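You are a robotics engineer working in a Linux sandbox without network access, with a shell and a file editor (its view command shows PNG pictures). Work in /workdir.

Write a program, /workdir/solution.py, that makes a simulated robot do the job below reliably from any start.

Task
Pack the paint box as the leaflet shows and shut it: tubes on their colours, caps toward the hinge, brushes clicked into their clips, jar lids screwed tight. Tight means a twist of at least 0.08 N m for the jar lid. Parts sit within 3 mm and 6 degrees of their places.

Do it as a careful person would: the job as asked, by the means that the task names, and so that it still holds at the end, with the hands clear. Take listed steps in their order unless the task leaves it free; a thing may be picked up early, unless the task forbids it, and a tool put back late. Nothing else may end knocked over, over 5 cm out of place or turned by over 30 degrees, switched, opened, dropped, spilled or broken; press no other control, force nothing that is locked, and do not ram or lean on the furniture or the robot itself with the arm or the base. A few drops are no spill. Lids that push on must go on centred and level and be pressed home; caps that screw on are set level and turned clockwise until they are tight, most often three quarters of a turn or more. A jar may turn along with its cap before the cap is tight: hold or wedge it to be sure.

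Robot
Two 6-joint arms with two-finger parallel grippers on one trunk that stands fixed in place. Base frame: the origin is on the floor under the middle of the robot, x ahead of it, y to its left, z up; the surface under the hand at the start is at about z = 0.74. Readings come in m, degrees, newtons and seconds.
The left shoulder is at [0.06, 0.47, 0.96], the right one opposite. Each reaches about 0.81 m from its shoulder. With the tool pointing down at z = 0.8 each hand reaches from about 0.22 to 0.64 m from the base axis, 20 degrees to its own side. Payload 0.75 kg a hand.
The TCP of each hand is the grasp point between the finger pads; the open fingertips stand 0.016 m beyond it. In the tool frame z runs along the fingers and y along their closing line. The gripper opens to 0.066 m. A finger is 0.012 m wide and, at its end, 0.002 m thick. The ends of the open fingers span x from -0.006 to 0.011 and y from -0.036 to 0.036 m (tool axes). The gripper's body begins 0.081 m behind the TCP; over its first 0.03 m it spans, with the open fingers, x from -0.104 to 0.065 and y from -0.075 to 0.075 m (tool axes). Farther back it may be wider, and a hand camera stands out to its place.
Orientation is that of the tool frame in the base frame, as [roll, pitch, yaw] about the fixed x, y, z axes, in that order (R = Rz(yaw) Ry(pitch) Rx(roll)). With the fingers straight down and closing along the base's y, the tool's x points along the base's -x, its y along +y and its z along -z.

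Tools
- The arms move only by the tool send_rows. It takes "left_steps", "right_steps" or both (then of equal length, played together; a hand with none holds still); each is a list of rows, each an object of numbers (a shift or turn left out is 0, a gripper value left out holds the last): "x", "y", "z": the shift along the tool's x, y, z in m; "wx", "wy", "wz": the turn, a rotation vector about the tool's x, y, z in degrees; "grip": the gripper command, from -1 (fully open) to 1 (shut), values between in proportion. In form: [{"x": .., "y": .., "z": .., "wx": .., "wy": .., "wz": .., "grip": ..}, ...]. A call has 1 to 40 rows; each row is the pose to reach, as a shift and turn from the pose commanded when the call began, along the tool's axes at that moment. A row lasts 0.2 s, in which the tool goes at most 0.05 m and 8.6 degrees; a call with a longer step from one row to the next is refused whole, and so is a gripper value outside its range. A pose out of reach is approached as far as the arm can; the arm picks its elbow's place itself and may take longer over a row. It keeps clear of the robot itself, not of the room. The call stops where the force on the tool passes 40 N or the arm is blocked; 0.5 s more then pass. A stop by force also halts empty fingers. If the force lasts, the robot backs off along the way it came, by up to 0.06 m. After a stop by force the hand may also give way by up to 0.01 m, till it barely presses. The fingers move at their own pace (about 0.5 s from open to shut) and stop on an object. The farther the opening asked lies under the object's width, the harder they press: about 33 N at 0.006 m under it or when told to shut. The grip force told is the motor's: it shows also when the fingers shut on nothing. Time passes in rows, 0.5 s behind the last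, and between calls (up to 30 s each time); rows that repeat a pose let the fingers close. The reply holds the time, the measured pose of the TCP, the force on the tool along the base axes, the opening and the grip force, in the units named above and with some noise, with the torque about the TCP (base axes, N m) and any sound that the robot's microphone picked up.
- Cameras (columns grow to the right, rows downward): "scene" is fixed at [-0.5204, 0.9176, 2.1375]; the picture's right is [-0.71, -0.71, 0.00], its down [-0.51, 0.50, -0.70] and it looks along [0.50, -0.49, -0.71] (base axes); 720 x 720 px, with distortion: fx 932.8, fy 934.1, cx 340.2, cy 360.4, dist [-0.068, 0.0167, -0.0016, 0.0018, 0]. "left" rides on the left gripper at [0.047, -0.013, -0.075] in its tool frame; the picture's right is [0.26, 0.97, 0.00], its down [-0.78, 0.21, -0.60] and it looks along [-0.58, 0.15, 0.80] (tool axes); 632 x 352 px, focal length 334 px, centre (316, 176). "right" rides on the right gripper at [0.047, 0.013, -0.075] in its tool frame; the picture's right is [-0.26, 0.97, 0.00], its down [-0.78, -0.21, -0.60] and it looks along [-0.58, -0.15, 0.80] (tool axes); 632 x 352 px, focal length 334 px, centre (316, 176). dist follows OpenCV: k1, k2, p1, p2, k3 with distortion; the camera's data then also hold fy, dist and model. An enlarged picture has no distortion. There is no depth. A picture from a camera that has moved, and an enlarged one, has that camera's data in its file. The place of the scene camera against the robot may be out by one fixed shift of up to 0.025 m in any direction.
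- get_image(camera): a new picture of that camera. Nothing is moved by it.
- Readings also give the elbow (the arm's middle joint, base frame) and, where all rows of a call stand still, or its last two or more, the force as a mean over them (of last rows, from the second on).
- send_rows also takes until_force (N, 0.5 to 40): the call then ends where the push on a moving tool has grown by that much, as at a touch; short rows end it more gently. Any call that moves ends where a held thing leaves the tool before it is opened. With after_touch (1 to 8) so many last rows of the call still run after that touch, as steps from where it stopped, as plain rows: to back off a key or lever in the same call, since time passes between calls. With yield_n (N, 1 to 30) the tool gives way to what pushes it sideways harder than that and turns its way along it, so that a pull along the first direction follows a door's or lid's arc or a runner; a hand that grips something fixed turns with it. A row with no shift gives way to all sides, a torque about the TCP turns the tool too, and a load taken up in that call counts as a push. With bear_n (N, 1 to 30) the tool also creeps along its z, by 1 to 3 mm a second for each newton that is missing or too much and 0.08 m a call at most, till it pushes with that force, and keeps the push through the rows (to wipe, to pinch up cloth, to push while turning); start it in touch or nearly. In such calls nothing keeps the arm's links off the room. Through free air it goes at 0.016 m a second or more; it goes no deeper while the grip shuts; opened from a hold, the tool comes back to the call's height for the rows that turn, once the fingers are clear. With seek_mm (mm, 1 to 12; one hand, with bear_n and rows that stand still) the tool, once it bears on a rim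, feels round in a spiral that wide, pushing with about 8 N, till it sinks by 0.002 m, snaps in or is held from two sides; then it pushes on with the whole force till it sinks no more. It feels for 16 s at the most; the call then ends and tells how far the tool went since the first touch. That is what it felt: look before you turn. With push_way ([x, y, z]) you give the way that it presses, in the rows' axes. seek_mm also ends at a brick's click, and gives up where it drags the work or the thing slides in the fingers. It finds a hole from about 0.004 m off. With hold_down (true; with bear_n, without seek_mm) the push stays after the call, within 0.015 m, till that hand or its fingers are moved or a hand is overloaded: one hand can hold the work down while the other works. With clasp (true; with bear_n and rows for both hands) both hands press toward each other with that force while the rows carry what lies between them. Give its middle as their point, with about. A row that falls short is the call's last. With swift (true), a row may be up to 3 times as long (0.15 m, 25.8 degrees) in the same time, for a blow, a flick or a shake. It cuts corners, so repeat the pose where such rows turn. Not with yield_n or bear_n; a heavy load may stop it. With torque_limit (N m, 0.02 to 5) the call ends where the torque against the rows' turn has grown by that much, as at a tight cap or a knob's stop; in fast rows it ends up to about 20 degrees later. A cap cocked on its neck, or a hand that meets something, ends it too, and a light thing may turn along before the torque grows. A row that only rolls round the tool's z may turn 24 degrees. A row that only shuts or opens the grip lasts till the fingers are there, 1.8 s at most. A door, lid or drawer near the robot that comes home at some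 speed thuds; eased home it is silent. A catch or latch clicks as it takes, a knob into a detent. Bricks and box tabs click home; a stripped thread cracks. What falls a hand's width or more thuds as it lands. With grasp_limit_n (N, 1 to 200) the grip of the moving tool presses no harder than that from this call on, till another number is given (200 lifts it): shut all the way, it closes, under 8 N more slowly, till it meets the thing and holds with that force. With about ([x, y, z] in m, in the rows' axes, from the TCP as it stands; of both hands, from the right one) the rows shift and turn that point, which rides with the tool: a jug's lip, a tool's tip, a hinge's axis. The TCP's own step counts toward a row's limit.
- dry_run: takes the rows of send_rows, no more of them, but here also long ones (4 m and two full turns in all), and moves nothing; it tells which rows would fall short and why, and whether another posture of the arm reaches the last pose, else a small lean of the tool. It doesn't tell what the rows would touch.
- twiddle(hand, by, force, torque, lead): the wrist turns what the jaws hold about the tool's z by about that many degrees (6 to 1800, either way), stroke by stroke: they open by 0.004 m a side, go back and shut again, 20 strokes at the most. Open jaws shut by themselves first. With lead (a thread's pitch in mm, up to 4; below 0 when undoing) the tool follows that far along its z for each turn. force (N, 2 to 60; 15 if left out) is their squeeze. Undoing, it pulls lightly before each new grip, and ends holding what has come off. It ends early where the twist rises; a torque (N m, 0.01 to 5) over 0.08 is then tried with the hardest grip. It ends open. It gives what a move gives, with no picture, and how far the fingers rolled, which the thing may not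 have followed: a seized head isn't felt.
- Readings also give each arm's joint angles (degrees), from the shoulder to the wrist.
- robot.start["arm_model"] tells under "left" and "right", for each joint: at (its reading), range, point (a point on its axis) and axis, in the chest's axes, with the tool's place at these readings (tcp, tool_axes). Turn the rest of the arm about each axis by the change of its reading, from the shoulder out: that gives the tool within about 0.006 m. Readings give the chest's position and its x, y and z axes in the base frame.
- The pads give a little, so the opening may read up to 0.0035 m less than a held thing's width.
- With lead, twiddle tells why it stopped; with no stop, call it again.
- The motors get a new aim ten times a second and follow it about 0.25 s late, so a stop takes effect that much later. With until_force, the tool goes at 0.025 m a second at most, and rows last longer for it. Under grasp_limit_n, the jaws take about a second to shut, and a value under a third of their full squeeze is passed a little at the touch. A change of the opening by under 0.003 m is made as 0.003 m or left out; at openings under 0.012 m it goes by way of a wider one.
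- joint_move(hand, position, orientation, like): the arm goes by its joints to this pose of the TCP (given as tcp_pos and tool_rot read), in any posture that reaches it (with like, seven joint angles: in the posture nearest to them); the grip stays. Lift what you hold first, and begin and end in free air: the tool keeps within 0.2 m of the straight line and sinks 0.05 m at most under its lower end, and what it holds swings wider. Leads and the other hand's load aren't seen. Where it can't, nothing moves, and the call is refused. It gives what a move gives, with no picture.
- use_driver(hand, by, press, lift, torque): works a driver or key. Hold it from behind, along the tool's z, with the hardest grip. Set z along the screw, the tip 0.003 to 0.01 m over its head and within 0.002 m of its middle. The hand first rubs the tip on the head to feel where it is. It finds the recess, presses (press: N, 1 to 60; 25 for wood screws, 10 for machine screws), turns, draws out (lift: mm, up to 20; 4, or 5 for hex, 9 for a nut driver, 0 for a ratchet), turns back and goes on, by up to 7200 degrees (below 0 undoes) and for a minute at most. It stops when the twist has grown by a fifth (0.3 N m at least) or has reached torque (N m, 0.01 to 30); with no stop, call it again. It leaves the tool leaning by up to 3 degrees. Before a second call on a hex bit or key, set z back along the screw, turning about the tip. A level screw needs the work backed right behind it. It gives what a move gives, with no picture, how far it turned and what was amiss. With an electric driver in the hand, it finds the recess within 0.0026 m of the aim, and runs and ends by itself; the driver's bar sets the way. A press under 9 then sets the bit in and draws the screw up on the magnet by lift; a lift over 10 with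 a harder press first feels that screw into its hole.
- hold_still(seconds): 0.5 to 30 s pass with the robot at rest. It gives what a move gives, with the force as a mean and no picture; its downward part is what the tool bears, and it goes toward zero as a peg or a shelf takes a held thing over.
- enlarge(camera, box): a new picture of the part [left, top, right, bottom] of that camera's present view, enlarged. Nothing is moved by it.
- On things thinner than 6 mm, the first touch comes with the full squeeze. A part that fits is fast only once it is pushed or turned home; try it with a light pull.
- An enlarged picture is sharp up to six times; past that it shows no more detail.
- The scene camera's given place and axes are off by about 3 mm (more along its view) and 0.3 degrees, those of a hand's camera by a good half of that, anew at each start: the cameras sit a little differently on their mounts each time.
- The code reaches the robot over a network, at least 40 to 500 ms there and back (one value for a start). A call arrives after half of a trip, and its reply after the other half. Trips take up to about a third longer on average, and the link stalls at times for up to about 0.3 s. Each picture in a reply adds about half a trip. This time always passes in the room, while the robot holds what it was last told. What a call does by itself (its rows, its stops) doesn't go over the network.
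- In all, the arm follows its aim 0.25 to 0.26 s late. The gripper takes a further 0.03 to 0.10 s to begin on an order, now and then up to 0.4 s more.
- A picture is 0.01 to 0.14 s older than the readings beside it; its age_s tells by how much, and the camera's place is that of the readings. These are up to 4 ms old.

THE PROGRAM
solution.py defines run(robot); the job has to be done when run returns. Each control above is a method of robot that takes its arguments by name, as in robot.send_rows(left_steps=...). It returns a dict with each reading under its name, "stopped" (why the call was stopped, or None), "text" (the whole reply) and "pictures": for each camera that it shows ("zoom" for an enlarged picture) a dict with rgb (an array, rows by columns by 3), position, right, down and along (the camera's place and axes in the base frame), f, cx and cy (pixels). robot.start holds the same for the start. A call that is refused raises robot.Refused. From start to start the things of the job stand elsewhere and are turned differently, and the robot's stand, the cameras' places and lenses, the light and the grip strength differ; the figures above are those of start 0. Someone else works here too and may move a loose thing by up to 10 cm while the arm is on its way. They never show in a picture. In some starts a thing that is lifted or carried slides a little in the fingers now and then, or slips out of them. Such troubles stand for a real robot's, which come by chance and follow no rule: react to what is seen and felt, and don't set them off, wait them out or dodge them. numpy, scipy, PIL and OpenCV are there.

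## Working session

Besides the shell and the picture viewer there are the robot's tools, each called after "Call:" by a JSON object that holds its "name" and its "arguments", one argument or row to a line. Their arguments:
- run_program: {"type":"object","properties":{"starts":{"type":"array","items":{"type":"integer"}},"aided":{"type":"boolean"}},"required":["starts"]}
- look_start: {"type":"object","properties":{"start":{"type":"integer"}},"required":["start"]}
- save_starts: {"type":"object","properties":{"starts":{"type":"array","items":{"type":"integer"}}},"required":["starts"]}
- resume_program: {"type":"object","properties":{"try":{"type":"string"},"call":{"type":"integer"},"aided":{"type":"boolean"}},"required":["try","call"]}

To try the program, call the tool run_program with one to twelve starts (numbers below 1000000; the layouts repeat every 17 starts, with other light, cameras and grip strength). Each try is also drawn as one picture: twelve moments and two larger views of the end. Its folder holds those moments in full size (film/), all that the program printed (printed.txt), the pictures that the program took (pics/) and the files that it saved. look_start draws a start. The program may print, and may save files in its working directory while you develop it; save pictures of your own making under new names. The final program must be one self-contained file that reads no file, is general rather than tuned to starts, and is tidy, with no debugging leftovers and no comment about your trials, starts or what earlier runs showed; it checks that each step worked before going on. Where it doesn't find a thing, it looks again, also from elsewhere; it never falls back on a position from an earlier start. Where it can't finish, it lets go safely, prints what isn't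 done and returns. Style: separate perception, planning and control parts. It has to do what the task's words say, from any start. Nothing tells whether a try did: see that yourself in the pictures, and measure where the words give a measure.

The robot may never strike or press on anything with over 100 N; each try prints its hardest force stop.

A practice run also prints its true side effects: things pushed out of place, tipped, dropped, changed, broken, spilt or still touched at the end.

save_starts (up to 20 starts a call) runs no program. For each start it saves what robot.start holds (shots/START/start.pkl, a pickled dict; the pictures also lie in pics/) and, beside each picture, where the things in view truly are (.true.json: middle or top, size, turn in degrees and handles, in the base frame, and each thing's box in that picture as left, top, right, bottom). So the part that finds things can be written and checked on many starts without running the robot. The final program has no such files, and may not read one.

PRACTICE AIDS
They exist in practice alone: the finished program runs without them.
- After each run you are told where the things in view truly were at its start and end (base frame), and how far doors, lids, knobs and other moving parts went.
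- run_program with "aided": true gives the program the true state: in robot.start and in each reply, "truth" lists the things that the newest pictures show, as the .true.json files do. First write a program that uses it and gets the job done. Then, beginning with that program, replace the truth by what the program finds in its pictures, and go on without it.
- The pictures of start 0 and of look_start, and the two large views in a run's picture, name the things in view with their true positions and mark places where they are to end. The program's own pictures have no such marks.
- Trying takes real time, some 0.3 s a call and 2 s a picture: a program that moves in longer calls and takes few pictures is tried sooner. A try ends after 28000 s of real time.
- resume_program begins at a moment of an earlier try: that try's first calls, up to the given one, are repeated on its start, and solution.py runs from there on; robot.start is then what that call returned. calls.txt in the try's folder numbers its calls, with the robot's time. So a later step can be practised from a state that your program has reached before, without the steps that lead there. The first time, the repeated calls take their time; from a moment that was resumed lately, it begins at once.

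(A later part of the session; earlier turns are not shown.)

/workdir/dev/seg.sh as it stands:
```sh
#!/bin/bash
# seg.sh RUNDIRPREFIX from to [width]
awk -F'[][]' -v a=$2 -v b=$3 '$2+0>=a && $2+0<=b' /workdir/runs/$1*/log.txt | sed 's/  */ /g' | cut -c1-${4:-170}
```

```bash
cd /workdir; cat dev/dbg.py; cat dev/r1.py; grep -n "purple tube" runs/043_start52/log.txt | cut -c1-200 | head -40
```

```text
import pickle,time,base64,zlib,traceback,sys
np.set_printoptions(precision=1,suppress=True,linewidth=190)
class D: n=0; truth=[]; pic=0; t0=time.time(); snaps=[]; verbose=1; log=open('log.txt','w'); marks={}; resume=None; depth=0
def say(*a): print(f'[{D.n}]',*a,file=D.log,flush=True)
_print=print
class Cap(BaseException): pass
D.troubles=0; D.cap=7; D.tmax=1900
def print(*a,**k):
    anew=str(a[0]).startswith('Trying anew')
    if not anew: _print(*a,**k)
    if 'file' not in k: say('PRINT',*a)
    D.troubles+=anew
    if anew and D.troubles>D.cap: raise Cap
def wstate(W):
    w=W.world
    return dict(cal=(w.calibration.state.copy(),w.calibration.spread.astype('f8'),dict(w.calibration.mount)),things=[(t.pose,t.doubt,t.in_box,t.packed,t.seat,t.last,t.tight,t.strokes,t.tries) for t in [w.box,w.rest]+w.parts],cover=w.cover,clear=np.packbits(w.clear),edge=w.edge,shift=W.eyes.scene_shift,held={a.side:(None if a.load is None else w.parts.index(a.load),a.held,a.width) for a in W.arms.values()})
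def mark(name):
    W=D.w; s=wstate(W); s.update(sight=W.world.sightings.copy(),unseen=W.world.unseen.astype('f2'),arms={a.side:(a.aim,copy.deepcopy(vars(a.lag))) for a in W.arms.values()},readings={a:b for a,b in W.link.readings.items() if a not in('pictures','truth','arm_model')},scene={k:v for k,v in W.link.start['pictures']['scene'].items() if k!='rgb'},masks={k:(np.packbits(v.free),v.focal,v.centre) for k,v in W.eyes.masks.items()},n=D.n)
    if W.link.readings['time']-D.tstart>D.tmax: raise Cap
    s['eyes']=(W.eyes.sighting,W.eyes.hands_saw_box); D.marks[D.n]=s; say('=====',name,'t=%.0f real=%.0f'%(W.link.readings['time'],time.time()-D.t0))
def restore(W):
    s=pickle.loads(zlib.decompress(base64.b64decode(D.resume))); w=W.world; c=w.calibration; c.state,c.spread,c.mount=s['cal']; D.n=s['n']
    for t,x in zip([w.box,w.rest]+w.parts,s['things']): t.pose,t.doubt,t.in_box,t.packed,_,t.last,t.tight,t.strokes,t.tries=(x+(False,False,0))[:9]
    w.cover=s['cover']; w.edge=s['edge']; w.sightings=s['sight']; w.unseen=s['unseen'].astype(float); w.mark_clear(np.unpackbits(s['clear'])[:w.clear.size].reshape(w.clear.shape)>0); W.eyes.scene_shift=s['shift']; W.eyes.sighting,W.eyes.hands_saw_box=s.get('eyes',(None,True))
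    W.link.readings=s['readings']; W.link.start={'pictures':{'scene':dict(s['scene'],rgb=np.zeros((720,720,3),'u1'))}}
    for k,a in W.arms.items():
        a.aim=s['arms'][k][0]; vars(a.lag).update(s['arms'][k][1]); i,a.held,a.width=s['held'][k]; a.load=None if i is None else w.parts[i]
        fr,f,ce=s['masks'][k]; v=View(dict(rgb=np.zeros((352,632,3)),f=f,cx=ce[0]+.5,cy=ce[1]+.5),c.mount[k]); v.free=np.unpackbits(fr).reshape(352,632); W.eyes.masks[k]=v
_call=Link.call
def _dcall(s,name,**k):
    D.n+=1; r=_call(s,name,**k)
    if r.get('pictures'):
        D.pic+=1; D.truth=r.get('truth') or []
        if hasattr(D,'w'):
            p=list(r['pictures'].values())[0]
            D.snaps.append(dict(wstate(D.w),n=D.n,cam=k['camera'],pos=list(p['position']),readings={a:b for a,b in s.readings.items() if a not in('pictures','truth','arm_model')},truth=D.truth))
    else:
        notes=[l[:200] for l in r['text'].split('\n') if not l.startswith(('left_','right_','chest','time',"left j","right j","stops so"))]
        if notes and (name!='dry_run' or 'short' in r['text']): say("   !",name,notes)
    return r
Link.call=_dcall
def tentry(thing,frame):
    nm={'tube':thing.colour+' paint tube','brush':thing.colour+' paint brush','jar':'wax jar','tin':'tack tin','lid':'jar lid','box':'paint box','rest':'-'}[thing.kind]
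    ts=[t for t in D.truth if t['name']==nm]
    return min(ts,key=lambda t:norm(np.array(t['centre'])*1e3-frame[:3,3])) if ts else None
def tru(thing,frame):
    t=tentry(thing,frame)
    if t is None: return None
    T=level_pose(*np.array(t['centre'])*1e3,t['yaw'])
    return T@pose((0,10.7,-18)) if thing.kind=='box' else T
def err(thing,frame):
    T=None if frame is None else tru(thing,frame)
    return '' if T is None else np.r_[frame[:3,3]-T[:3,3],wrap(yaw_of(frame)-yaw_of(T),thing.period)]
def off_seat(thing,box,frame):
    o=inverse(box@thing.seat)@frame; return np.r_[o[:3,3],wrap(yaw_of(o),thing.period)]
def true_off(thing):
    w=D.w.world; B,T=tru(w.box,w.box.pose),tru(thing,thing.pose)
    return '' if B is None or T is None else f"{off_seat(thing,B,T)} tilt {tentry(thing,thing.pose).get('tilt')}"
def wrap_(cls,name,after=None,before=None):
    f=getattr(cls,name)
    def g(s,*a,**k):
        if before: before(s,*a,**k)
        r=f(s,*a,**k)
        if after: after(r,s,*a,**k)
        return r
    setattr(cls,name,g)
_fe=fit_edges
def fit_edges(view,shape,guess,*a,**k):
    f=_fe(view,shape,guess,*a,**k); D.fit=f
    if shape in(BOX,OPEN_BOX,SHUT_BOX): say(f'     boxfit {view.side} {f.support:.2f} {f.count}',six_of(inverse(guess)@f.pose),'err',err(D.w.world.box,f.pose))
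    return f
def _conf(r,s,view,thing,guess,*a,**k):
    f=D.fit if r is None else _fe(view,thing.shape,r,spread_of([.01]*6),s.world.bodies(thing)); sc,sh=colour_scores(view,thing,f.pose,np.zeros((1,3)),s.world.bodies(thing))
    if D.verbose>1 or norm(view.eye-guess[:3,3])<230: say(f'     {"ok " if r is not None else "NO "}{thing} sup {f.support:.2f} n {f.count} col {sc[0]:.2f} sh {sh[0]:.2f}',f.pose[:3,3],'err',err(thing,f.pose),*((round(roll_of(f.pose)),label_roll(view,f.pose)) if thing.kind=='tube' else ()))
def _lg(r,s,arm):
    if r.kind=='tube' and D.truth: s.link.picture(arm.side); say('  released',true_off(r))
wrap_(Handler,'let_go',_lg)
wrap_(Eyes,'confirm',_conf)
wrap_(Eyes,'see_held',lambda r,s,view,thing,held:say(f'     held {D.fit.support:.2f} {D.fit.count}',None if r is None else six_of(r@inverse(held)),'est',off_seat(thing,view.box if view.box is not None else s.world.box.pose,view.tool@(held if r is None else r)),'true',true_off(thing)))
wrap_(Arm,'settle',lambda r,s,tool,**k:say('     settled',apply(s.tool,PAD)-apply(tool,PAD),'%.1f'%gap(s.tool,tool)[1]))
wrap_(Arm,'grip',lambda r,s,o,f=None:say('     grip %.1f -> %.1f'%(o,s.opening)))
wrap_(Handler,'take',before=lambda s,way:say('  take',way.thing,way.side,way.thing.pose[:3,3],'tilt %.0f'%angle_between(way.grasp.tool[:3,2],-Z),joints_at(way.side,way.thing.pose@way.grasp.tool).round()))
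wrap_(Handler,'drag',before=lambda s,way:say('  drag',way.side,apply(way.grasp.tool,PAD),len(way.goal),way.goal[-1][:2,3],round(yaw_of(way.goal[-1]))),after=lambda r,s,way:say('  dragged',s.world.box.pose[:2,3],round(yaw_of(s.world.box.pose))))
wrap_(Handler,'recover',before=lambda s:say('  recover',traceback.format_exc(limit=-4).replace('\n',' ')[-400:]))
wrap_(Packer,'lower',lambda r,s,arm,tool:say('  lowered',r,apply(arm.tool,PAD)-apply(tool,PAD)))
wrap_(Packer,'pack',before=lambda s,t,c:mark(f'pack {t} {c}'),after=lambda r,s,t,c:say('  packed',t,r,'' if t.in_box is None else (off_seat(t,np.eye(4),t.in_box),round(roll_of(t.in_box))),'true',true_off(t)))
wrap_(Packer,'press_on',lambda r,s,arm,tool,**k:say('  lowered',r,np.array(k['heights']),apply(arm.tool,PAD)-apply(tool,PAD)))
wrap_(Packer,'click_in',lambda r,s,b,c:say('  click_in',c()))
wrap_(Arm,'press',lambda r,s,*a:say('  pressed',apply(inverse(D.w.world.box.pose)@s.tool,PAD)))
wrap_(Packer,'poise',lambda r,s,*a:say('  poised',r[0].side,a[0],'tilt %.0f'%angle_between(r[1][:3,2],-Z),r[0].joints.round()))
wrap_(Packer,'flatten',before=lambda s,t:say('  righting',t),after=lambda r,s,t:say('  righted',true_off(t)))
wrap_(Eyes,'seek_in_box',lambda r,s,v,t,l:say('  seek_in_box',t,r,err(t,t.pose)))
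wrap_(Eyes,'find_box',lambda r,s,*a:r and say('  box moved',s.world.box.pose[:2,3]))
wrap_(Handler,'set_aside',before=lambda s,t,*a:say('  aside',t))
wrap_(Packer,'screw',before=lambda s,t,c:mark(f'screw {c}'),after=lambda r,s,t,c:say('  screwed',r,true_off(t)))
wrap_(Packer,'inspect',before=lambda s,c:mark('inspect'),after=lambda r,s,c:say('  inspected',*[f"\n      {t} {t.packed} {'' if t.in_box is None else off_seat(t,np.eye(4),t.in_box)} true {true_off(t) if t.pose is not None else ''}" for t in s.world.parts]))
wrap_(Packer,'shut',before=lambda s,c:mark(f'shut {c}'),after=lambda r,s,c:say('  shut',r))
wrap_(Packer,'ease_down',before=lambda s,*a:say('  ease',a))
wrap_(Eyes,'see_cover',lambda r,s,v:say('  cover',r,s.world.cover))
wrap_(Eyes,'is_down',lambda r,s,v,l:say('  is_down',r,'%.2f'%D.fit.support,apply(inverse(v.box),D.fit.pose[:3,3]),true_off(l)))
wrap_(Arm,'spin',lambda r,s,a,**k:say('     spin %.0f'%a,r,'at %.0f'%s.joints[5],apply(s.tool,PAD*Z),'open %.1f'%s.opening,s.link.readings[s.side+'_wrist_torque']))
wrap_(Arm,'twist',lambda r,s,*a:say('  twist',r,'spin %.0f'%s.joints[5],'tips',apply(s.tool,PAD)))
wrap_(Worker,'get_ready',lambda r,s:mark('ready'))
wrap_(Worker,'survey',lambda r,s,*a:say('  surveyed edge',s.world.edge,'box',s.world.box.pose[:2,3],*[f'{t}:{t.doubt:.0f}' for t in s.world.parts],s.world.rest.pose is not None))
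_wi=Worker.__init__
def _dwi(s,robot):
    if D.resume and 'left_tcp_pos' not in robot.start: robot.start.update(pickle.loads(zlib.decompress(base64.b64decode(D.resume)))['readings'])
    _wi(s,robot); D.w=s; D.tstart=robot.start['time']
    if D.resume: restore(s)
Worker.__init__=_dwi
def dsave():
    pickle.dump(D.snaps,open('snaps.pkl','wb')); pickle.dump(D.marks,open('marks.pkl','wb')); print('calls',D.n,'pics',D.pic,'real %.0f cpu %.0f'%(time.time()-D.t0,time.process_time()),'sim',D.w.link.readings['time'])
_rec=Handler.recover
def _drec(s):
    try: return _rec(s)
    except Exception as e: say('PRINT recover failed',repr(e),traceback.format_exc(limit=-3).replace('\n',' ')[-300:]); raise
Handler.recover=_drec
def _ti(s,arm,tool):
    D.tip=tool; say('  tip_in')
wrap_(Packer,'tip_in',lambda r,s,arm,tool:say('  lowered',r,apply(arm.tool,PAD)-apply(tool,PAD)),before=_ti)
wrap_(Arm,'height_over',lambda r,s,tool:say('     height',apply(s.tool,PAD)-apply(tool,PAD)))
wrap_(Eyes,'follow_box',lambda r,s,*a:say('  follow_box',r,'err',err(s.world.box,s.world.box.pose)))
wrap_(Eyes,'still_shows',lambda r,s,v,t:say('  still_shows',r,t))
D.tmax=2600
_run=run
def run(robot):
    if D.resume: Packer.begin=lambda s,c:True
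    if round(robot.start['left_tcp_pos'][0]*1e4)%4==0:
        old=Eyes.spot_box; print('FORCED hand sight')
        Eyes.spot_box=lambda s,g: None if g is None else old(s,g)
    try: _run(robot)
    except Cap: print('CAPPED')
    finally: dsave()
33:[45]   surveyed edge 224.0 box [465.2 -31.6] white tube:12 yellow tube:12 orange tube:12 red tube:12 purple tube:12 blue tube:12 green tube:12 red brush:12 blue brush:12 black brush:12 tin:12 jar:1
161:[199] ===== pack purple tube 0 t=416 real=578
162:[200]   take purple tube left [260.2 350.  749.3] tilt 0 [-33.  12. 145.  -0.  23.  50.]
163:[202]      ok purple tube sup 0.93 n 179 col 0.77 sh 0.65 [271.6 343.5 749.2] err [ 5.6 -1.5  0.2 -1.2] 0 -6.363438433836972
165:[205]      ok purple tube sup 0.91 n 225 col 0.79 sh 0.58 [271.8 343.5 749.2] err [ 5.8 -1.5  0.2 -1.2] 0 -1.1259138152662835
172:[214] ===== pack purple tube 1 t=438 real=597
175:[219]   take purple tube left [271.3 298.3 749.3] tilt 0 [ -40.   16.  137.    0.   27. -137.]
176:[221]      ok purple tube sup 0.97 n 232 col 0.80 sh 0.83 [271.6 299.4 749.3] err [  5.6  -1.6   0.3 179.2] -30 None
177:[221] PRINT Trying anew: the purple tube lies otherwise than planned.
178:[221]   recover y", line 2705, in pack     self.take(way)     ~~~~~~~~~^^^^^   File "solution.py", line 3004, in g     r=f(s,*a,**k)   File "solution.py", line 2494, in take     self.come_in(arm, 
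180:[224] ===== pack purple tube 2 t=456 real=612
181:[225]   take purple tube left [271.6 299.4 749.3] tilt 18 [-26.  20. 133. -31.  38. -97.]
182:[227]      ok purple tube sup 0.91 n 211 col 0.80 sh 0.83 [270.9 299.1 749.8] err [  4.9  -1.9   0.8 179.4] -30 None
184:[230]      ok purple tube sup 0.81 n 334 col 0.73 sh 0.91 [270.8 299.2 749.4] err [  4.8  -1.8   0.4 179.3] -30 -5.693909247271871
200:[250]      ok purple tube sup 0.92 n 185 col 0.79 sh 0.83 [327.6 -12.3 757.5] err [  1.6  -3.3   0.5 178.4] 0 -12.455312236800049
201:[250]   packed purple tube True (array([ 0.4,  0.9, -0. ,  0.1]), 0) true [   0.4    1.3   -0.5 -179. ] tilt 180
556:      purple tube True [ 0.5  0.3 -0.   0.2] true [   0.1    0.4   -0.5 -179. ] tilt 180 
```

```bash
cd /workdir; grep -n "red tube" runs/043_start66/log.txt | sed 's/  */ /g' | cut -c1-200 | head -40
```

```text
33:[54] surveyed edge 196.0 box [453.4 60.7] white tube:6 yellow tube:12 orange tube:6 red tube:33 purple tube:6 blue tube:6 green tube:6 red brush:12 blue brush:12 black brush:12 tin:12 jar:12 jar:12
36:[56] ok red tube sup 0.93 n 223 col 0.79 sh 1.00 [253.5 11.1 749.3] err [ 2.5 -1.9 0.3 0.1] 0 -8.27789321252563
37:[56] aside red tube
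39:[57] take red tube left [253.5 11.1 749.3] tilt 8 [-65. 48. 72. -8. 64. 34.]
40:[60] ok red tube sup 0.95 n 140 col 0.71 sh 0.41 [253.3 12.5 749.2] err [ 2.3 -0.5 0.2 -0.1] 0 -8.498503820449685
42:[63] ok red tube sup 0.97 n 235 col 0.78 sh 0.55 [253.3 11.7 749.2] err [ 2.3 -1.3 0.2 0. ] 0 -6.279674911202783
48:[77] ok red tube sup 0.93 n 153 col 0.76 sh 0.45 [489.7 379.5 749.2] err [ 3.7 -1.5 0.2 -0.4] 0 -0.701910918463488
138:[185] ===== pack red tube 0 t=426 real=550
139:[185] take red tube left [489.7 379.5 749.2] tilt 0 [-12. 37. 95. -0. 48. -11.]
140:[187] ok red tube sup 0.97 n 174 col 0.79 sh 0.50 [489.9 379.7 749.2] err [ 3.9 -1.3 0.2 -0.3] 0 0.7067233675237046
142:[189] NO red tube sup 0.00 n 235 col 0.00 sh 0.55 [489.9 379.7 749.7] err [-34.1 -52.3 -0.3 161.7] 0 None
143:[189] NO red tube sup 0.00 n 133 col 0.01 sh 0.38 [478.4 396.3 750. ] err [-45.6 -35.7 -0. 171.9] 0 None
144:[189] still_shows False red tube
145:[189] PRINT Trying anew: the red tube is not where it was.
146:[189] recover File "solution.py", line 2705, in pack self.take(way) ~~~~~~~~~^^^^^ File "solution.py", line 3004, in g r=f(s,*a,**k) File "solution.py", line 2494, in take self.come_in(arm, thing,
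148:[192] ===== pack red tube 1 t=437 real=564
150:[194] ok red tube sup 0.98 n 218 col 0.83 sh 1.00 [528.3 429.4 748.6] err [ 3.3 -1.6 -0.4 179.8] 0 None
151:[194] take red tube left [528.3 429.4 748.6] tilt 0 [ -5. 40. 88. -0. 52. 158.]
152:[196] ok red tube sup 0.99 n 188 col 0.79 sh 0.80 [528.3 429.7 749.3] err [ 3.3 -1.3 0.3 179.7] 30 -0.2585980441999868
153:[196] PRINT Trying anew: the red tube lies otherwise than planned.
154:[196] recover n.py", line 2705, in pack self.take(way) ~~~~~~~~~^^^^^ File "solution.py", line 3004, in g r=f(s,*a,**k) File "solution.py", line 2494, in take self.come_in(arm, thing, grasp) ~~~~~
156:[199] ===== pack red tube 2 t=453 real=581
157:[199] take red tube left [528.3 429.7 749.3] tilt 14 [-10. 47. 77. 15. 66. -36.]
158:[201] ok red tube sup 0.96 n 160 col 0.73 sh 0.50 [528.6 429.6 749.2] err [ 3.6 -1.4 0.2 -179.9] 0 7.023645695000735
159:[201] PRINT Trying anew: the red tube lies otherwise than planned.
160:[201] recover n.py", line 2705, in pack self.take(way) ~~~~~~~~~^^^^^ File "solution.py", line 3004, in g r=f(s,*a,**k) File "solution.py", line 2494, in take self.come_in(arm, thing, grasp) ~~~~~
162:[204] ===== pack red tube 3 t=464 real=593
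163:[204] take red tube left [528.6 429.6 749.2] tilt 0 [ -5. 40. 88. -0. 52. 157.]
164:[206] ok red tube sup 1.00 n 190 col 0.82 sh 0.78 [528.7 429.5 749.4] err [ 3.7 -1.5 0.4 179.7] 30 None
165:[206] PRINT Trying anew: the red tube lies otherwise than planned.
166:[206] recover n.py", line 2705, in pack self.take(way) ~~~~~~~~~^^^^^ File "solution.py", line 3004, in g r=f(s,*a,**k) File "solution.py", line 2494, in take self.come_in(arm, thing, grasp) ~~~~~
234:[282] ===== pack red tube 0 t=589 real=727
235:[282] take red tube left [528.7 429.5 749.4] tilt 8 [-13. 49. 73. 19. 71. -39.]
236:[284] ok red tube sup 0.94 n 168 col 0.73 sh 0.48 [528.6 429.8 749.4] err [ 3.6 -1.2 0.4 -180. ] 30 13.509503046423585
238:[286] ok red tube sup 0.92 n 238 col 0.74 sh 0.54 [528.8 429.8 749.2] err [ 3.8 -1.2 0.2 -179.9] 30 22.46461865998443
254:[308] ok red tube sup 0.85 n 162 col 0.64 sh 0.45 [305.7 70.8 757.4] err [ 2.7 -1.2 0.4 179.6] 0 None
255:[308] packed red tube True (array([-0.8, -1.3, -0.1, -0.6]), 0) true [ -0.7 -1.4 -0.5 -180. ] tilt 180
677: red tube True [-0.2 -0.7 -0. -0.3] true [ -0.7 -0.4 -0.5 -180. ] tilt 180 
```

```bash
cd /workdir; cat dev/pics.py | head -30; W=purple python3 dev/pics.py 043_start52 202 205 221 230 250; cp tmp/a.png tmp/b.png; W=red python3 dev/pics.py 043_start66 187 194 196 286 308; dev/seg.sh 043_start52 199 222 | head -40
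```

```text
# pics.py RUN n1 n2 ... : the pictures of those calls -> tmp/a.png, with the truth of things matching WORD
exec(open('/workdir/dev/replay.py').read())
R=Run(sys.argv[1]+'*'); ims=[]; word=os.environ.get('W')
for n in sys.argv[2:]:
    sn=min(R.snaps,key=lambda s:abs(s['n']-int(n))); im=cv2.imread(sn['file']); s=min(500/im.shape[1],280/im.shape[0]) if sn['cam']!='scene' else 280/im.shape[0]
    im=cv2.resize(im,None,fx=s,fy=s,interpolation=cv2.INTER_AREA); im=np.pad(im,((0,282-im.shape[0]),(0,502-im.shape[1]),(0,0))); cv2.putText(im,f"{sn['n']} {sn['cam']}",(5,18),0,.6,(0,255,255),2); ims.append(im)
    if word: print(sn['n'],[(t['name'][:9],[round(c*1e3) for c in t['centre']],t['yaw'],t.get('tilt')) for t in sn['truth'] if any(x in t['name'] for x in word.split(',')) and 'yaw' in t])
c=min(3,len(ims)); ims+=[ims[0]*0]*(-len(ims)%c); cv2.imwrite('/workdir/tmp/a.png',np.vstack([np.hstack(ims[k:k+c]) for k in range(0,len(ims),c)]))
202 [('purple pa', [266, 345, 749], -173.0, 0)]
205 [('purple pa', [266, 345, 749], -173.0, 0)]
221 [('purple pa', [266, 301, 749], 7.0, 150)]
230 [('purple pa', [266, 301, 749], 7.0, 150)]
250 [('purple pa', [326, -9, 757], 89.0, 180)]
187 [('red paint', [486, 381, 749], -90.0, 0), ('red paint', [462, -242, 756], -13.0, 0)]
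194 [('red paint', [525, 431, 749], 108.0, 150), ('red paint', [462, -242, 756], -13.0, 0)]
196 [('red paint', [525, 431, 749], 108.0, 150), ('red paint', [462, -242, 756], -13.0, 0)]
286 [('red paint', [525, 431, 749], 108.0, 150), ('red paint', [462, -242, 756], -13.0, 0)]
308 [('red paint', [303, 72, 757], 91.0, 180), ('red paint', [462, -242, 756], -13.0, 0)]
[199] boxfit left 0.96 572 [-0.1 -0.3 -0. -0. 0. -0.1] err [ 1.6 -3.3 -0. -0.7]
[199] ok red tube sup 0.85 n 160 col 0.68 sh 0.49 [326.3 21.8 757.5] err [ 1.3 -2.2 0.5 -1.6] 0 -3.5942341678345375
[199] packed red tube True (array([-0.1, -1.8, -0. , -0.9]), 0) true [ 0.4 -0.8 -0.5 0. ] tilt 0
[199] ===== pack purple tube 0 t=416 real=578
[200] take purple tube left [260.2 350. 749.3] tilt 0 [-33. 12. 145. -0. 23. 50.]
[202] ok purple tube sup 0.93 n 179 col 0.77 sh 0.65 [271.6 343.5 749.2] err [ 5.6 -1.5 0.2 -1.2] 0 -6.363438433836972
[204] settled [0.5 0.1 0.1] 0.2
[205] ok purple tube sup 0.91 n 225 col 0.79 sh 0.58 [271.8 343.5 749.2] err [ 5.8 -1.5 0.2 -1.2] 0 -1.1259138152662835
[208] settled [ 0.9 -0.8 0.5] 0.4
[209] grip 0.0 -> 20.6
[211] ! send_rows ['stopped in row 6 (left hand): the held thing left the tool; the commanded pose is now the measured one']
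[211] PRINT Trying anew: stopped in row 6 (left hand): the held thing left the tool; the commanded pose is now the measured one.
[211] recover pening if arm.load is None else None) ~~~~~~~~~~^^^^^^^^^^^^^^^^^^^^^^^^^^^^^^^^^^^^^^^^^^^^ File "solution.py", line 2171, in follow reply = self.send(aims
[214] boxfit None 0.92 593 [0.5 0.2 0.7 0.4 0.5 0.8] err [ 2. -3.8 0.7 0.1]
[214] ===== pack purple tube 1 t=438 real=597
[216] boxfit left 0.95 435 [ 0.3 -0.6 -0. 0. -0.1 0. ] err [ 1.3 -3.6 -0. -0.6]
[218] boxfit left 0.89 110 [ 1.9 0.9 1.5 -0. -0.2 0.2] err [ 2.6 -5.3 1.5 -0.5]
[219] take purple tube left [271.3 298.3 749.3] tilt 0 [ -40. 16. 137. 0. 27. -137.]
[221] ok purple tube sup 0.97 n 232 col 0.80 sh 0.83 [271.6 299.4 749.3] err [ 5.6 -1.6 0.3 179.2] -30 None
[221] PRINT Trying anew: the purple tube lies otherwise than planned.
[221] recover y", line 2705, in pack self.take(way) ~~~~~~~~~^^^^^ File "solution.py", line 3004, in g r=f(s,*a,**k) File "solution.py", line 2494, in take self.come_in(a
```

View /workdir/tmp/b.png

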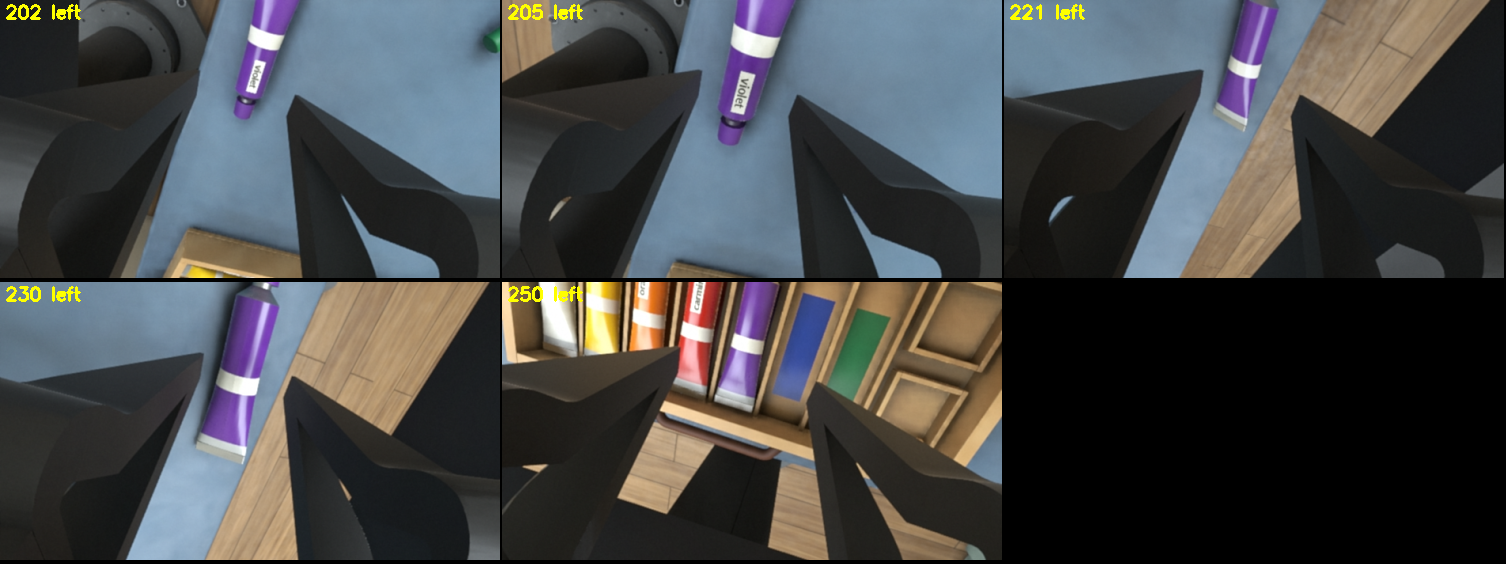

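View /workdir/tmp/a.png

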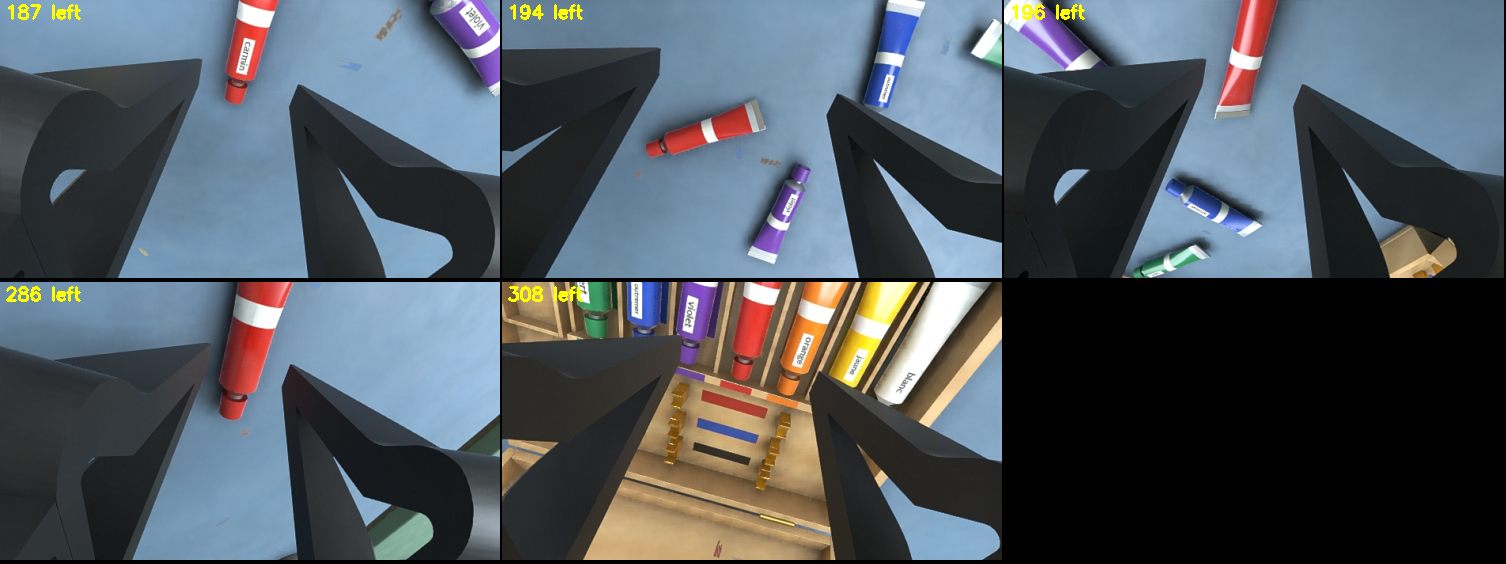

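```bash
cd /workdir; cat src/40_plan.py; sed -n 1,250p src/45_ways.py
```

```text
# ======================================================================================
# Planning
# ======================================================================================

TALL = 240.0


class Solids:
    """Blocks that the arm has to keep clear of."""

    def __init__(self):
        self.axes, self.middles, self.halves = np.zeros((0, 3, 3)), np.zeros((0, 3)), np.zeros((0, 3))

    def add(self, frame, bounds):
        bounds = np.asarray(bounds, float).reshape(-1, 2, 3)
        self.axes = np.r_[self.axes, np.tile(frame[:3, :3], (len(bounds), 1, 1))]
        self.middles = np.r_[self.middles, apply(frame, bounds.mean(1))]
        self.halves = np.r_[self.halves, (bounds[:, 1] - bounds[:, 0]) / 2]
        return self

    def distances(self, points, which):
        beyond = np.abs((points[None] - self.middles[which, None]) @ self.axes[which]) - self.halves[which, None]
        return norm(np.maximum(beyond, 0)) + np.minimum(beyond.max(2), 0)

    def clearance(self, balls, enough=30.0):
        """The least distance from the balls to any block, up to what is enough."""
        probes = balls[::9]
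        reach = (norm(balls[:, None, :3] - probes[:, :3]) + balls[:, 3:]).min(1).max() if len(self.axes) > 12 else 1e9
        near = self.distances(probes[:, :3], slice(None)).min(1) < reach + enough
        return float((self.distances(balls[:, :3], near) - balls[:, 3]).min(initial=enough))


def solids_of(world, *skipped, detailed=False):
    """The room, the known things, and tall blocks wherever the table isn't known to be bare."""
    table, stand = ((-500, -1200, 0), (1500, 1200, TABLE)), ((-500, -700, 0), (165, 700, TABLE + 40))
    beyond = [((-500, low, 0), (1500, low + 400, 2000)) for low in (-1180, 800)]
    solids = Solids().add(np.eye(4), [table, stand, ((world.edge + 690, -900, 0), (1500, 900, 2000))] + beyond)
    for shape, frame in world.bodies(*skipped):
        whole = (shape.bounds[:, 0].min(0), shape.bounds[:, 1].max(0))
        solids.add(frame, shape.bounds[:len(BOX_SOLID)] if detailed or shape is COVER else whole)
    tiles = world.clutter[:160].reshape(32, 5, 72, 5).mean((1, 3)) > 0.3
    for row, filled in enumerate(tiles):
        for first, last in np.flatnonzero(np.diff(np.r_[0, filled, 0])).reshape(-1, 2):
            low, high = CELLS[5 * row, 5 * first] - 2, CELLS[5 * row + 4, 5 * last - 1] + 2
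            solids.add(np.eye(4), ((*low, TABLE), (*high, TABLE + TALL)))
    return solids


def with_load(hand, thing, held):
    """The hand's balls together with points all over the thing that it holds."""
    points = grid(*(np.linspace(-half, half, max(2, int(half / 7))) for half in thing.shape.half))
    return np.r_[hand, np.c_[apply(held, points), np.zeros(len(points))]]


def joint_cost(start, end):
    return norm((end - start) * (1, 1, 1, 0.3, 0.3, 0.12))


def places_round(side, joints):
    """Joints that have the tool raised, drawn toward the shoulder, moved aside or backed along its axis."""
    tool = tool_at(side, joints)
    back = unit((SHOULDER[side] - tool[:3, 3]) * (1, 1, 0))
    shifts = grid((0, 40, 90, 150, 220, 290), (0, 60, 130, 210, 300), (0, -70, 70))[1:] @ (Z, back, np.cross(Z, back))
    tools = [shifted(tool, shift) for shift in np.r_[shifts, np.outer((-40, -90), tool[:3, 2])]]
    places = (joints_at(side, each) for each in tools if each[0, 3] > min(255, tool[0, 3] - 1))
    return [place for place in places if joint_room(place) > -2 and np.abs(place - joints).max() < 100]


def route(side, start, end, hand, solids):
    """Joint waypoints from start to end that keep clear of the solids, by a wide margin if there is room."""
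    def room(joints):
        return solids.clearance(arm_balls(side, joints, hand))

    ends = [(tool_at(side, joints)[:3, 3], room(joints)) for joints in (start, end)]
    places = np.array([start, end] + places_round(side, start) + places_round(side, end))
    for wanted, share, growth in ((22, 0.75, 0.15), (10, 0.4, 0.05)):
        def is_free(joints):
            place = tool_at(side, joints)[:3, 3]
            margins = (min(share * left, left - 1) + growth * norm(place - spot) for spot, left in ends)
            return room(joints) >= min(wanted, *margins)
        way = shortest_way(places, is_free)
        if way:
            return way
    raise Trouble("the arm has no free way")


def shortest_way(places, is_free):
    """The shortest way from the first of these joints to the second; a stretch is checked only once it is wanted."""
    def passable(first, second):
        count = max(1, math.ceil(np.abs((second - first) / (1.6, 1.6, 1.6, 4, 4, 8)).max()))
        coarse_to_fine = sorted(range(1, count), key=lambda k: -(k & -k))
        return all(is_free(first + (second - first) * k / count) for k in coarse_to_fine)

    usable = functools.cache(lambda index: index < 2 or is_free(places[index]))
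    left, waiting, reached = joint_cost(places, places[1]), [(0.0, 0.0, (0,))], set()
    for _ in range(6000):
        if not waiting:
            break
        _, cost, way = heapq.heappop(waiting)
        if way[-1] in reached or not usable(way[-1]) or (len(way) > 1 and not passable(*places[list(way[-2:])])):
            continue
        if way[-1] == 1:
            return list(places[list(way[1:])])
        reached.add(way[-1])
        for index, more in enumerate(cost + 6 + joint_cost(places[way[-1]], places)):
            if index not in reached:
                heapq.heappush(waiting, (more + 1.3 * left[index], more, way + (index,)))
    return None


def viewpoint(side, mask, points, distance, now, world, solids, used=()):
    """A tool pose from which a hand's camera sees the points well, with its merit; (None, -inf) if there is none."""
    middle, hand = points.mean(0), hand_balls(WIDE)
    view, mount = copy.copy(mask), mask.camera
    sight = unit(np.array([0.0, -0.25, 1.0]))
    aim = pose(rotation=turn(unit(np.cross(sight, Z)) * angle_between(sight, Z)))
    home = math.degrees(math.atan2(*(SHOULDER[side] - middle)[1::-1]))
    slants = [(0, 0)] + [(tilt, home + off) for tilt in (15, 30, 45) for off in (-100, -50, 0, 50, 100)]
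    cover, options = [body for body in world.bodies() if body[0] is COVER], []
    for (tilt, heading), roll, far in itertools.product(slants, range(0, 360, 30), (distance, 0.85 * distance)):
        axes = turn(Z * heading) @ turn(Y * tilt) @ turn(Z * roll) @ DOWN
        view.camera = pose(middle - axes[:, 2] * far, axes) @ aim
        tool = view.camera @ inverse(mount)
        joints = joints_at(side, tool)
        if joint_room(joints) < 4:
            continue
        shown = view.shows(points) & (cast_into(view.eye, unit(points - view.eye), cover)[3] < 0)
        merit = shown.mean() - 0.12 * (tilt / 45) ** 2 - 0.0012 * joint_cost(now, joints)
        for other in used:
            merit -= 0.5 * math.exp(-(joint_cost(other, joints) + 0.2 * abs(other[5] - joints[5])) / 35)
        options.append((merit, tool, joints))
    for merit, tool, joints in sorted(options, key=lambda option: -option[0]):
        if solids.clearance(arm_balls(side, joints, hand)) >= 25:
            return tool, merit
    return None, -math.inf


@dataclass
class Manner:
    """How a kind of part is held: where, how deep and how hard, the play of the open fingers on taking it
    and on letting go, how high over its seat it is lined up, and the turns of the hand that will do."""
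    point: tuple
    depth: float
    force: float
    play: float
    parting: float
    entry: float
    yaws: tuple
    pitches: tuple
    rolls: tuple = (0,)


def both_ways(*angles):
    return (0,) + tuple(s * angle for angle in angles for s in (1, -1))


MANNERS = {
    "tube": Manner((0, 8, 0), 1.6, 8, 17, 6, 14, (90, 270), both_ways(12, 24, 35, 46), both_ways(8, 16, 22, 29)),
    "brush": Manner((0, 0, 0), 2.5, 200, 17, 8, 11, (0, 180), both_ways(15, 25, 34, 42), both_ways(8, 14, 20)),
    "tin": Manner((0, 0, 9.5), 3.0, 20, 16, 5, 14.5, (0, 90, 180, 270), both_ways(8, 16, 25, 35)),
    "jar": Manner((0, 0, 0), 3.0, 20, 18, 6, 14.5, (0, 90, 180, 270), both_ways(8, 16, 25, 35)),
    "lid": Manner((0, 0, 0), 1.5, 15, 18, 10, 5, tuple(range(0, 360, 30)), both_ways(12, 24, 35))}
HOVER, BACK, LIFT = 44.0, 70.0, 55.0


@dataclass(eq=False)
class Grasp:
    """The tool's pose in a thing's frame, the width between the pads, the opening to come with, and a cost."""
    tool: np.ndarray
    width: float
    opening: float
    cost: float


@dataclass
class Way:
    """Which hand takes a thing how, and where it goes: to a pose in the box's frame, or to one on the table."""
    thing: Thing
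    side: str
    grasp: Grasp
    goal: np.ndarray


def tool_on(point, depth, yaw, pitch=0, roll=0):
    """The tool with its fingertips so deep beyond a point."""
    return pose(point, turn(Z * yaw) @ turn(X * roll) @ turn(Y * pitch) @ DOWN) @ pose(Z * depth - PAD)


def backed(tool, distance):
    return tool @ pose(-Z * distance)


def grasps_of(thing):
    """The ways to hold a thing. Those on a tube that has rolled are set as if it hadn't, in a slot the fingers
    must not come down beyond the dividers, and a cocked lid is pinched along the axis that it has tipped about."""
    manner, grasps, between_dividers = MANNERS[thing.kind], [], in_slot(thing)
    if is_cocked(thing):
        x, y, _ = (inverse(thing.in_box) @ thing.seat)[:3, 3]
        manner = dataclasses.replace(manner, yaws=math.degrees(math.atan2(y, x)) + np.array([0, 180]), pitches=(0,))
    upright = rolled(np.eye(4), -roll_of(thing.pose) if thing.kind == "tube" and thing.pose is not None else 0)
    for yaw in manner.yaws:
        across = turn(Z * yaw)[:, 1]
        width = 2 * float(99 - thing.shape.cast(manner.point + 99 * across, -across[None])[0][0])
        for pitch, roll in itertools.product(manner.pitches, manner.rolls):
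            cost = (pitch / 20) ** 2 + (roll / 14) ** 2 + 2.0 * (thing.kind == "brush" and yaw == 180)
            depth = max(min(manner.depth, 1.0), manner.depth - abs(roll) / 30 - abs(pitch) / 25)
            tool = upright @ tool_on(manner.point, depth, yaw, pitch, roll)
            plays = (8, 5) if between_dividers else (manner.play - abs(roll) / 4, 6)
            grasps += [Grasp(tool, width, min(WIDE, width + play), cost + more) for play, more in zip(plays, (0, 9))]
    return grasps


def strain(side, tools, hand, solids, graze=0.8):
    """What speaks against the arm's going through these poses; infinite if it can't."""
    joints = []
    for tool in tools:
        joints.append(joints_at(side, tool))
        if joint_room(joints[-1]) < 0.5 or np.abs(joints[-1] - joints[max(len(joints) - 2, 0)]).max() > 70:
            return math.inf
    room = min(solids.clearance(arm_balls(side, each, hand), 3.0) for each in joints)
    return math.inf if room < -graze else 2.0 * (3 - room) + 0.6 * max(0.0, 10 - min(map(joint_room, joints)))


def taking_strain(side, thing, frame, grasp, solids):
    tool = frame @ grasp.tool
    near_robot = max(0.0, 275 - frame[0, 3]) * (tool[0, 2] + 0.6) / 4
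    tools = (backed(tool, BACK), tool, shifted(tool, Z * LIFT))
    graze = 2.0 if thing.in_box is None or thing.kind == "tube" else 0.8
    return near_robot + strain(side, tools, hand_balls(grasp.opening), solids, graze)


def putting_strain(side, thing, frame, grasp, solids):
    tool = frame @ grasp.tool
    hand = hand_balls(grasp.width + MANNERS[thing.kind].parting / 3)
    return strain(side, (shifted(tool, Z * HOVER), tool, backed(tool, LIFT)), hand, solids)


def drop_height(thing, tool, width):
    """How high over its seat a tube is let go, so that no fingertip is caught between the dividers."""
    if thing.kind != "tube":
        return 0.0
    tips = apply(tool, grid(FINGER_LINES[2, :, 0], (-width / 2 - 2, width / 2 + 2), PAD[2:]))
    return max(0.3, TABLE + DIVIDER_TOP - 1.5 - tips[:, 2].min())


def cheapest_first(options, further_cost):
    """Goes through (cost, option) pairs by total cost; the further cost is worked out only when it is needed."""
    waiting = []
    for index, (cost, option) in enumerate(sorted(options, key=first_of) + [(math.inf, None)]):
        while waiting and waiting[0][0] <= cost:
            yield heapq.heappop(waiting)[2]
        if option is not None and (total := cost + further_cost(option)) < math.inf:
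            heapq.heappush(waiting, (total, index, option))


def seats_of(thing):
    """The poses in the box that will do for a thing, each with a cost. A brush is round, so it may be rolled;
    in the hand it looks a little nearer to its bristles' end than it is, which is allowed for."""
    if thing.kind == "brush":
        return [(abs(roll) / 1.5, thing.seat @ pose(0.8 * X, turn(X * roll))) for roll in both_ways(10, 20, 30)]
    return [(0, thing.seat @ level_pose(0, 0, 0, yaw)) for yaw in np.arange(0, 360, max(thing.period, 45))]


def ways_to_seat(world, thing, from_here=True):
    """The ways to put a thing into its seat, the best first; from here: those that can take it where it lies."""
    solids = solids_of(world, thing, detailed=True)

    @functools.cache
    def taking(side, grasp):
        return taking_strain(side, thing, thing.pose, grasp, solids) if from_here else 0.0

    def further_cost(way):
        goal = world.box.pose @ way.goal
        drop = drop_height(thing, goal @ way.grasp.tool, way.grasp.width)
        if drop > 5.6 or taking(way.side, way.grasp) == math.inf:
            return math.inf
        putting = putting_strain(way.side, thing, shifted(goal, Z * drop), way.grasp, solids)
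        return taking(way.side, way.grasp) + putting + drop ** 2 / 3

    choices = itertools.product(SIDES, grasps_of(thing), seats_of(thing))
    return cheapest_first([(grasp.cost + cost, Way(thing, side, grasp, seat)) for side, grasp, (cost, seat) in choices],
                          further_cost)


def takings(world, thing):
    """The hands and grasps that can take a thing where it lies, the best first."""
    solids = solids_of(world, thing, detailed=True)
    return cheapest_first([(grasp.cost, (side, grasp)) for side in SIDES for grasp in grasps_of(thing)],
                          lambda option: taking_strain(option[0], thing, thing.pose, option[1], solids))


def free_poses(world, thing, sides, box_poses):
    """Poses on bare table, clear of the box at all these poses, those within easy reach of the hands first."""
    room = ndimage.distance_transform_edt(world.on_table(CELLS) & ~world.clutter) * CELL
    bodies = [(other.shape, other.pose) for other in world.known(thing)] + [(OPEN_BOX, box) for box in box_poses]
    for shape, frame in bodies:
        room = np.minimum(room, footprint_distance(shape, frame, CELLS))
    places = grid(np.arange(290, 680, 20), np.arange(-600, 601, 20), np.arange(0, 360, 30))
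    probes = grid(*(np.linspace(-half, half, 2 + int(half / 12)) for half in thing.shape.half[:2])) @ (1, 1j)
    probes = (places[:, :2] @ (1, 1j))[:, None] + np.exp(1j * np.radians(places[:, 2:])) * probes
    cells = (np.array([probes.real, probes.imag]) - CELLS[0, 0, :, None, None]) / CELL
    room = ndimage.map_coordinates(room, cells, order=1).min(1)
    cost = 0.15 * norm(places[:, :2] - world.box.pose[:2, 3]) + 4 * np.maximum(45 - room, 0)
    cost += sum(np.abs(norm(places[:, :2] - SHOULDER[side][:2]) - 400) ** 2 / 120 for side in sides)
    best = [k for k in np.argsort(cost) if room[k] > 22]
    return [level_pose(x, y, TABLE + thing.height, yaw) for x, y, yaw in places[best[:120] + best[120:1500:7]]]


def ways_aside(world, thing, box_poses, holds=None):
    """Ways to a free spot from where the thing can go to its seat once the box is at the last of these poses."""
    later = world.with_box_at(box_poses[-1])
    twin = later.parts[world.parts.index(thing)]
    solids, solids_later = solids_of(world, thing, detailed=True), solids_of(later, twin, detailed=True)
    onward = list(itertools.islice(ways_to_seat(later, twin, from_here=False), 16))
    roll = roll_of(thing.pose) if thing.kind == "tube" else 0

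    @functools.cache
    def goals(side):
        spots = free_poses(world, thing, (side, onward[0].side if onward else side), box_poses)
        return spots + [rolled(spot, math.copysign(30, roll)) for spot in spots if abs(roll) > 15]

    @functools.cache
    def leads_on(side, index):
        return not onward or any(taking_strain(way.side, thing, goals(side)[index], way.grasp, solids_later) < 6
                                 for way in onward)

    for side, grasp in itertools.islice(holds or takings(world, thing), 16):
        costs = ((putting_strain(side, thing, goal, grasp, solids), index) for index, goal in enumerate(goals(side)))
        index = next((index for cost, index in costs if cost < 7.5 and leads_on(side, index)), None)
        if index is not None:
            yield Way(thing, side, grasp, goals(side)[index])


def can_take(world, part, box):
    """Whether a hand could take a loose part if the box had that pose."""
    later = world.with_box_at(box)
    twin = later.parts[world.parts.index(part)]
    return twin.pose is not None and any(takings(later, twin))


def parts_near(world, box):
    return [part for part in world.known(world.rest) if part.in_box is None and distance_from_box(part, [box]) < 200]


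def cut_off(world, box):
    """The loose parts that can well be taken now but not with the box at that pose."""
    return [part for part in parts_near(world, box) if not is_behind_cover(world.box.pose, part.pose[:3, 3])
            and not can_take(world, part, box) and any(takings(world, part))]


def covered_part(world):
    """A loose part that no hand can take because of the box, if there is one."""
    return next((part for part in parts_near(world, world.box.pose)
                 if not any(takings(world, part)) and can_take(world, part, shifted(world.box.pose, X * 2000))), None)


# The box is worked on where both hands reach all over it, with its hinge away from the robot.
HANDY_Y, HANDY_YAW = (-20.0, 0.0, 20.0, 40.0, 60.0, 80.0, 100.0, 120.0), -90.0
SWEPT = Shape([block((-148, 148), (-132, 138), (0, 1), "wood")])


def handy_x(world):
    return max(355.0, world.edge + 100) + np.array([0.0, 15.0])


def jar_reach(box):
    """How far the right arm has to reach for the farther jar."""
    return max(norm(apply(box, (x, y, 0))[:2] - SHOULDER["right"][:2]) for x, y, _ in POCKETS[:2])


def footing(world, box):
    """How far the box's nearest foot stands from the table's edge, on which it would catch."""
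    return apply(box, grid((-113, 113), (-76, 76), (0,)))[:, 0].min() - world.edge


def is_handy(world):
    (near, far), box = handy_x(world), world.box.pose
    return (near - 14 < box[0, 3] < far + 12 and HANDY_Y[0] - 10 < box[1, 3] < HANDY_Y[-1] + 10
            and abs(wrap(yaw_of(box) - HANDY_YAW)) < 6 and jar_reach(box) < 580)


def box_path(corners):
    """Poses of the box, a small step apart, through (x, y, yaw) corners."""
    path = [corners[0]]
    for start, end in itertools.pairwise(np.array(corners)):
```

```bash
cd /workdir; grep "=====\|PRINT" runs/043_start63/log.txt | cut -c1-150 | tail -32
```

```text
[121] ===== pack red tube 0 t=292 real=419
[144] ===== pack purple tube 0 t=330 real=460
[170] ===== pack blue tube 0 t=371 real=504
[194] ===== pack green tube 0 t=412 real=550
[219] ===== pack red brush 0 t=459 real=603
[255] ===== pack blue brush 0 t=532 real=667
[297] ===== pack black brush 0 t=612 real=745
[333] ===== pack tin 0 t=686 real=810
[365] ===== pack jar 0 t=741 real=861
[395] ===== pack jar 0 t=784 real=901
[424] ===== pack lid 0 t=826 real=942
[495] ===== pack lid 1 t=928 real=1076
[515] ===== pack lid 2 t=964 real=1112
[548] PRINT Trying anew: the lid is not to be found.
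[551] ===== pack lid 3 t=1086 real=1213
[584] PRINT Trying anew: the lid is not to be found.
[587] ===== pack lid 0 t=1205 real=1311
[612] ===== screw 0 t=1239 real=1346
[668] ===== pack lid 0 t=1357 real=1474
[703] PRINT Trying anew: the lid is not to be found.
[706] ===== pack lid 1 t=1495 real=1584
[733] PRINT Trying anew: the lid is not where it was.
[736] ===== pack lid 2 t=1593 real=1658
[769] PRINT Trying anew: the lid is not to be found.
[772] ===== pack lid 3 t=1712 real=1755
[806] PRINT Trying anew: the lid is not to be found.
[809] ===== pack lid 0 t=1840 real=1862
[844] PRINT Trying anew: the lid is not to be found.
[847] ===== pack lid 1 t=1974 real=1977
[881] PRINT Trying anew: the lid is not to be found.
[881] PRINT CAPPED
[881] PRINT calls 881 pics 279 real 2081 cpu 230 sim 2098.4
```

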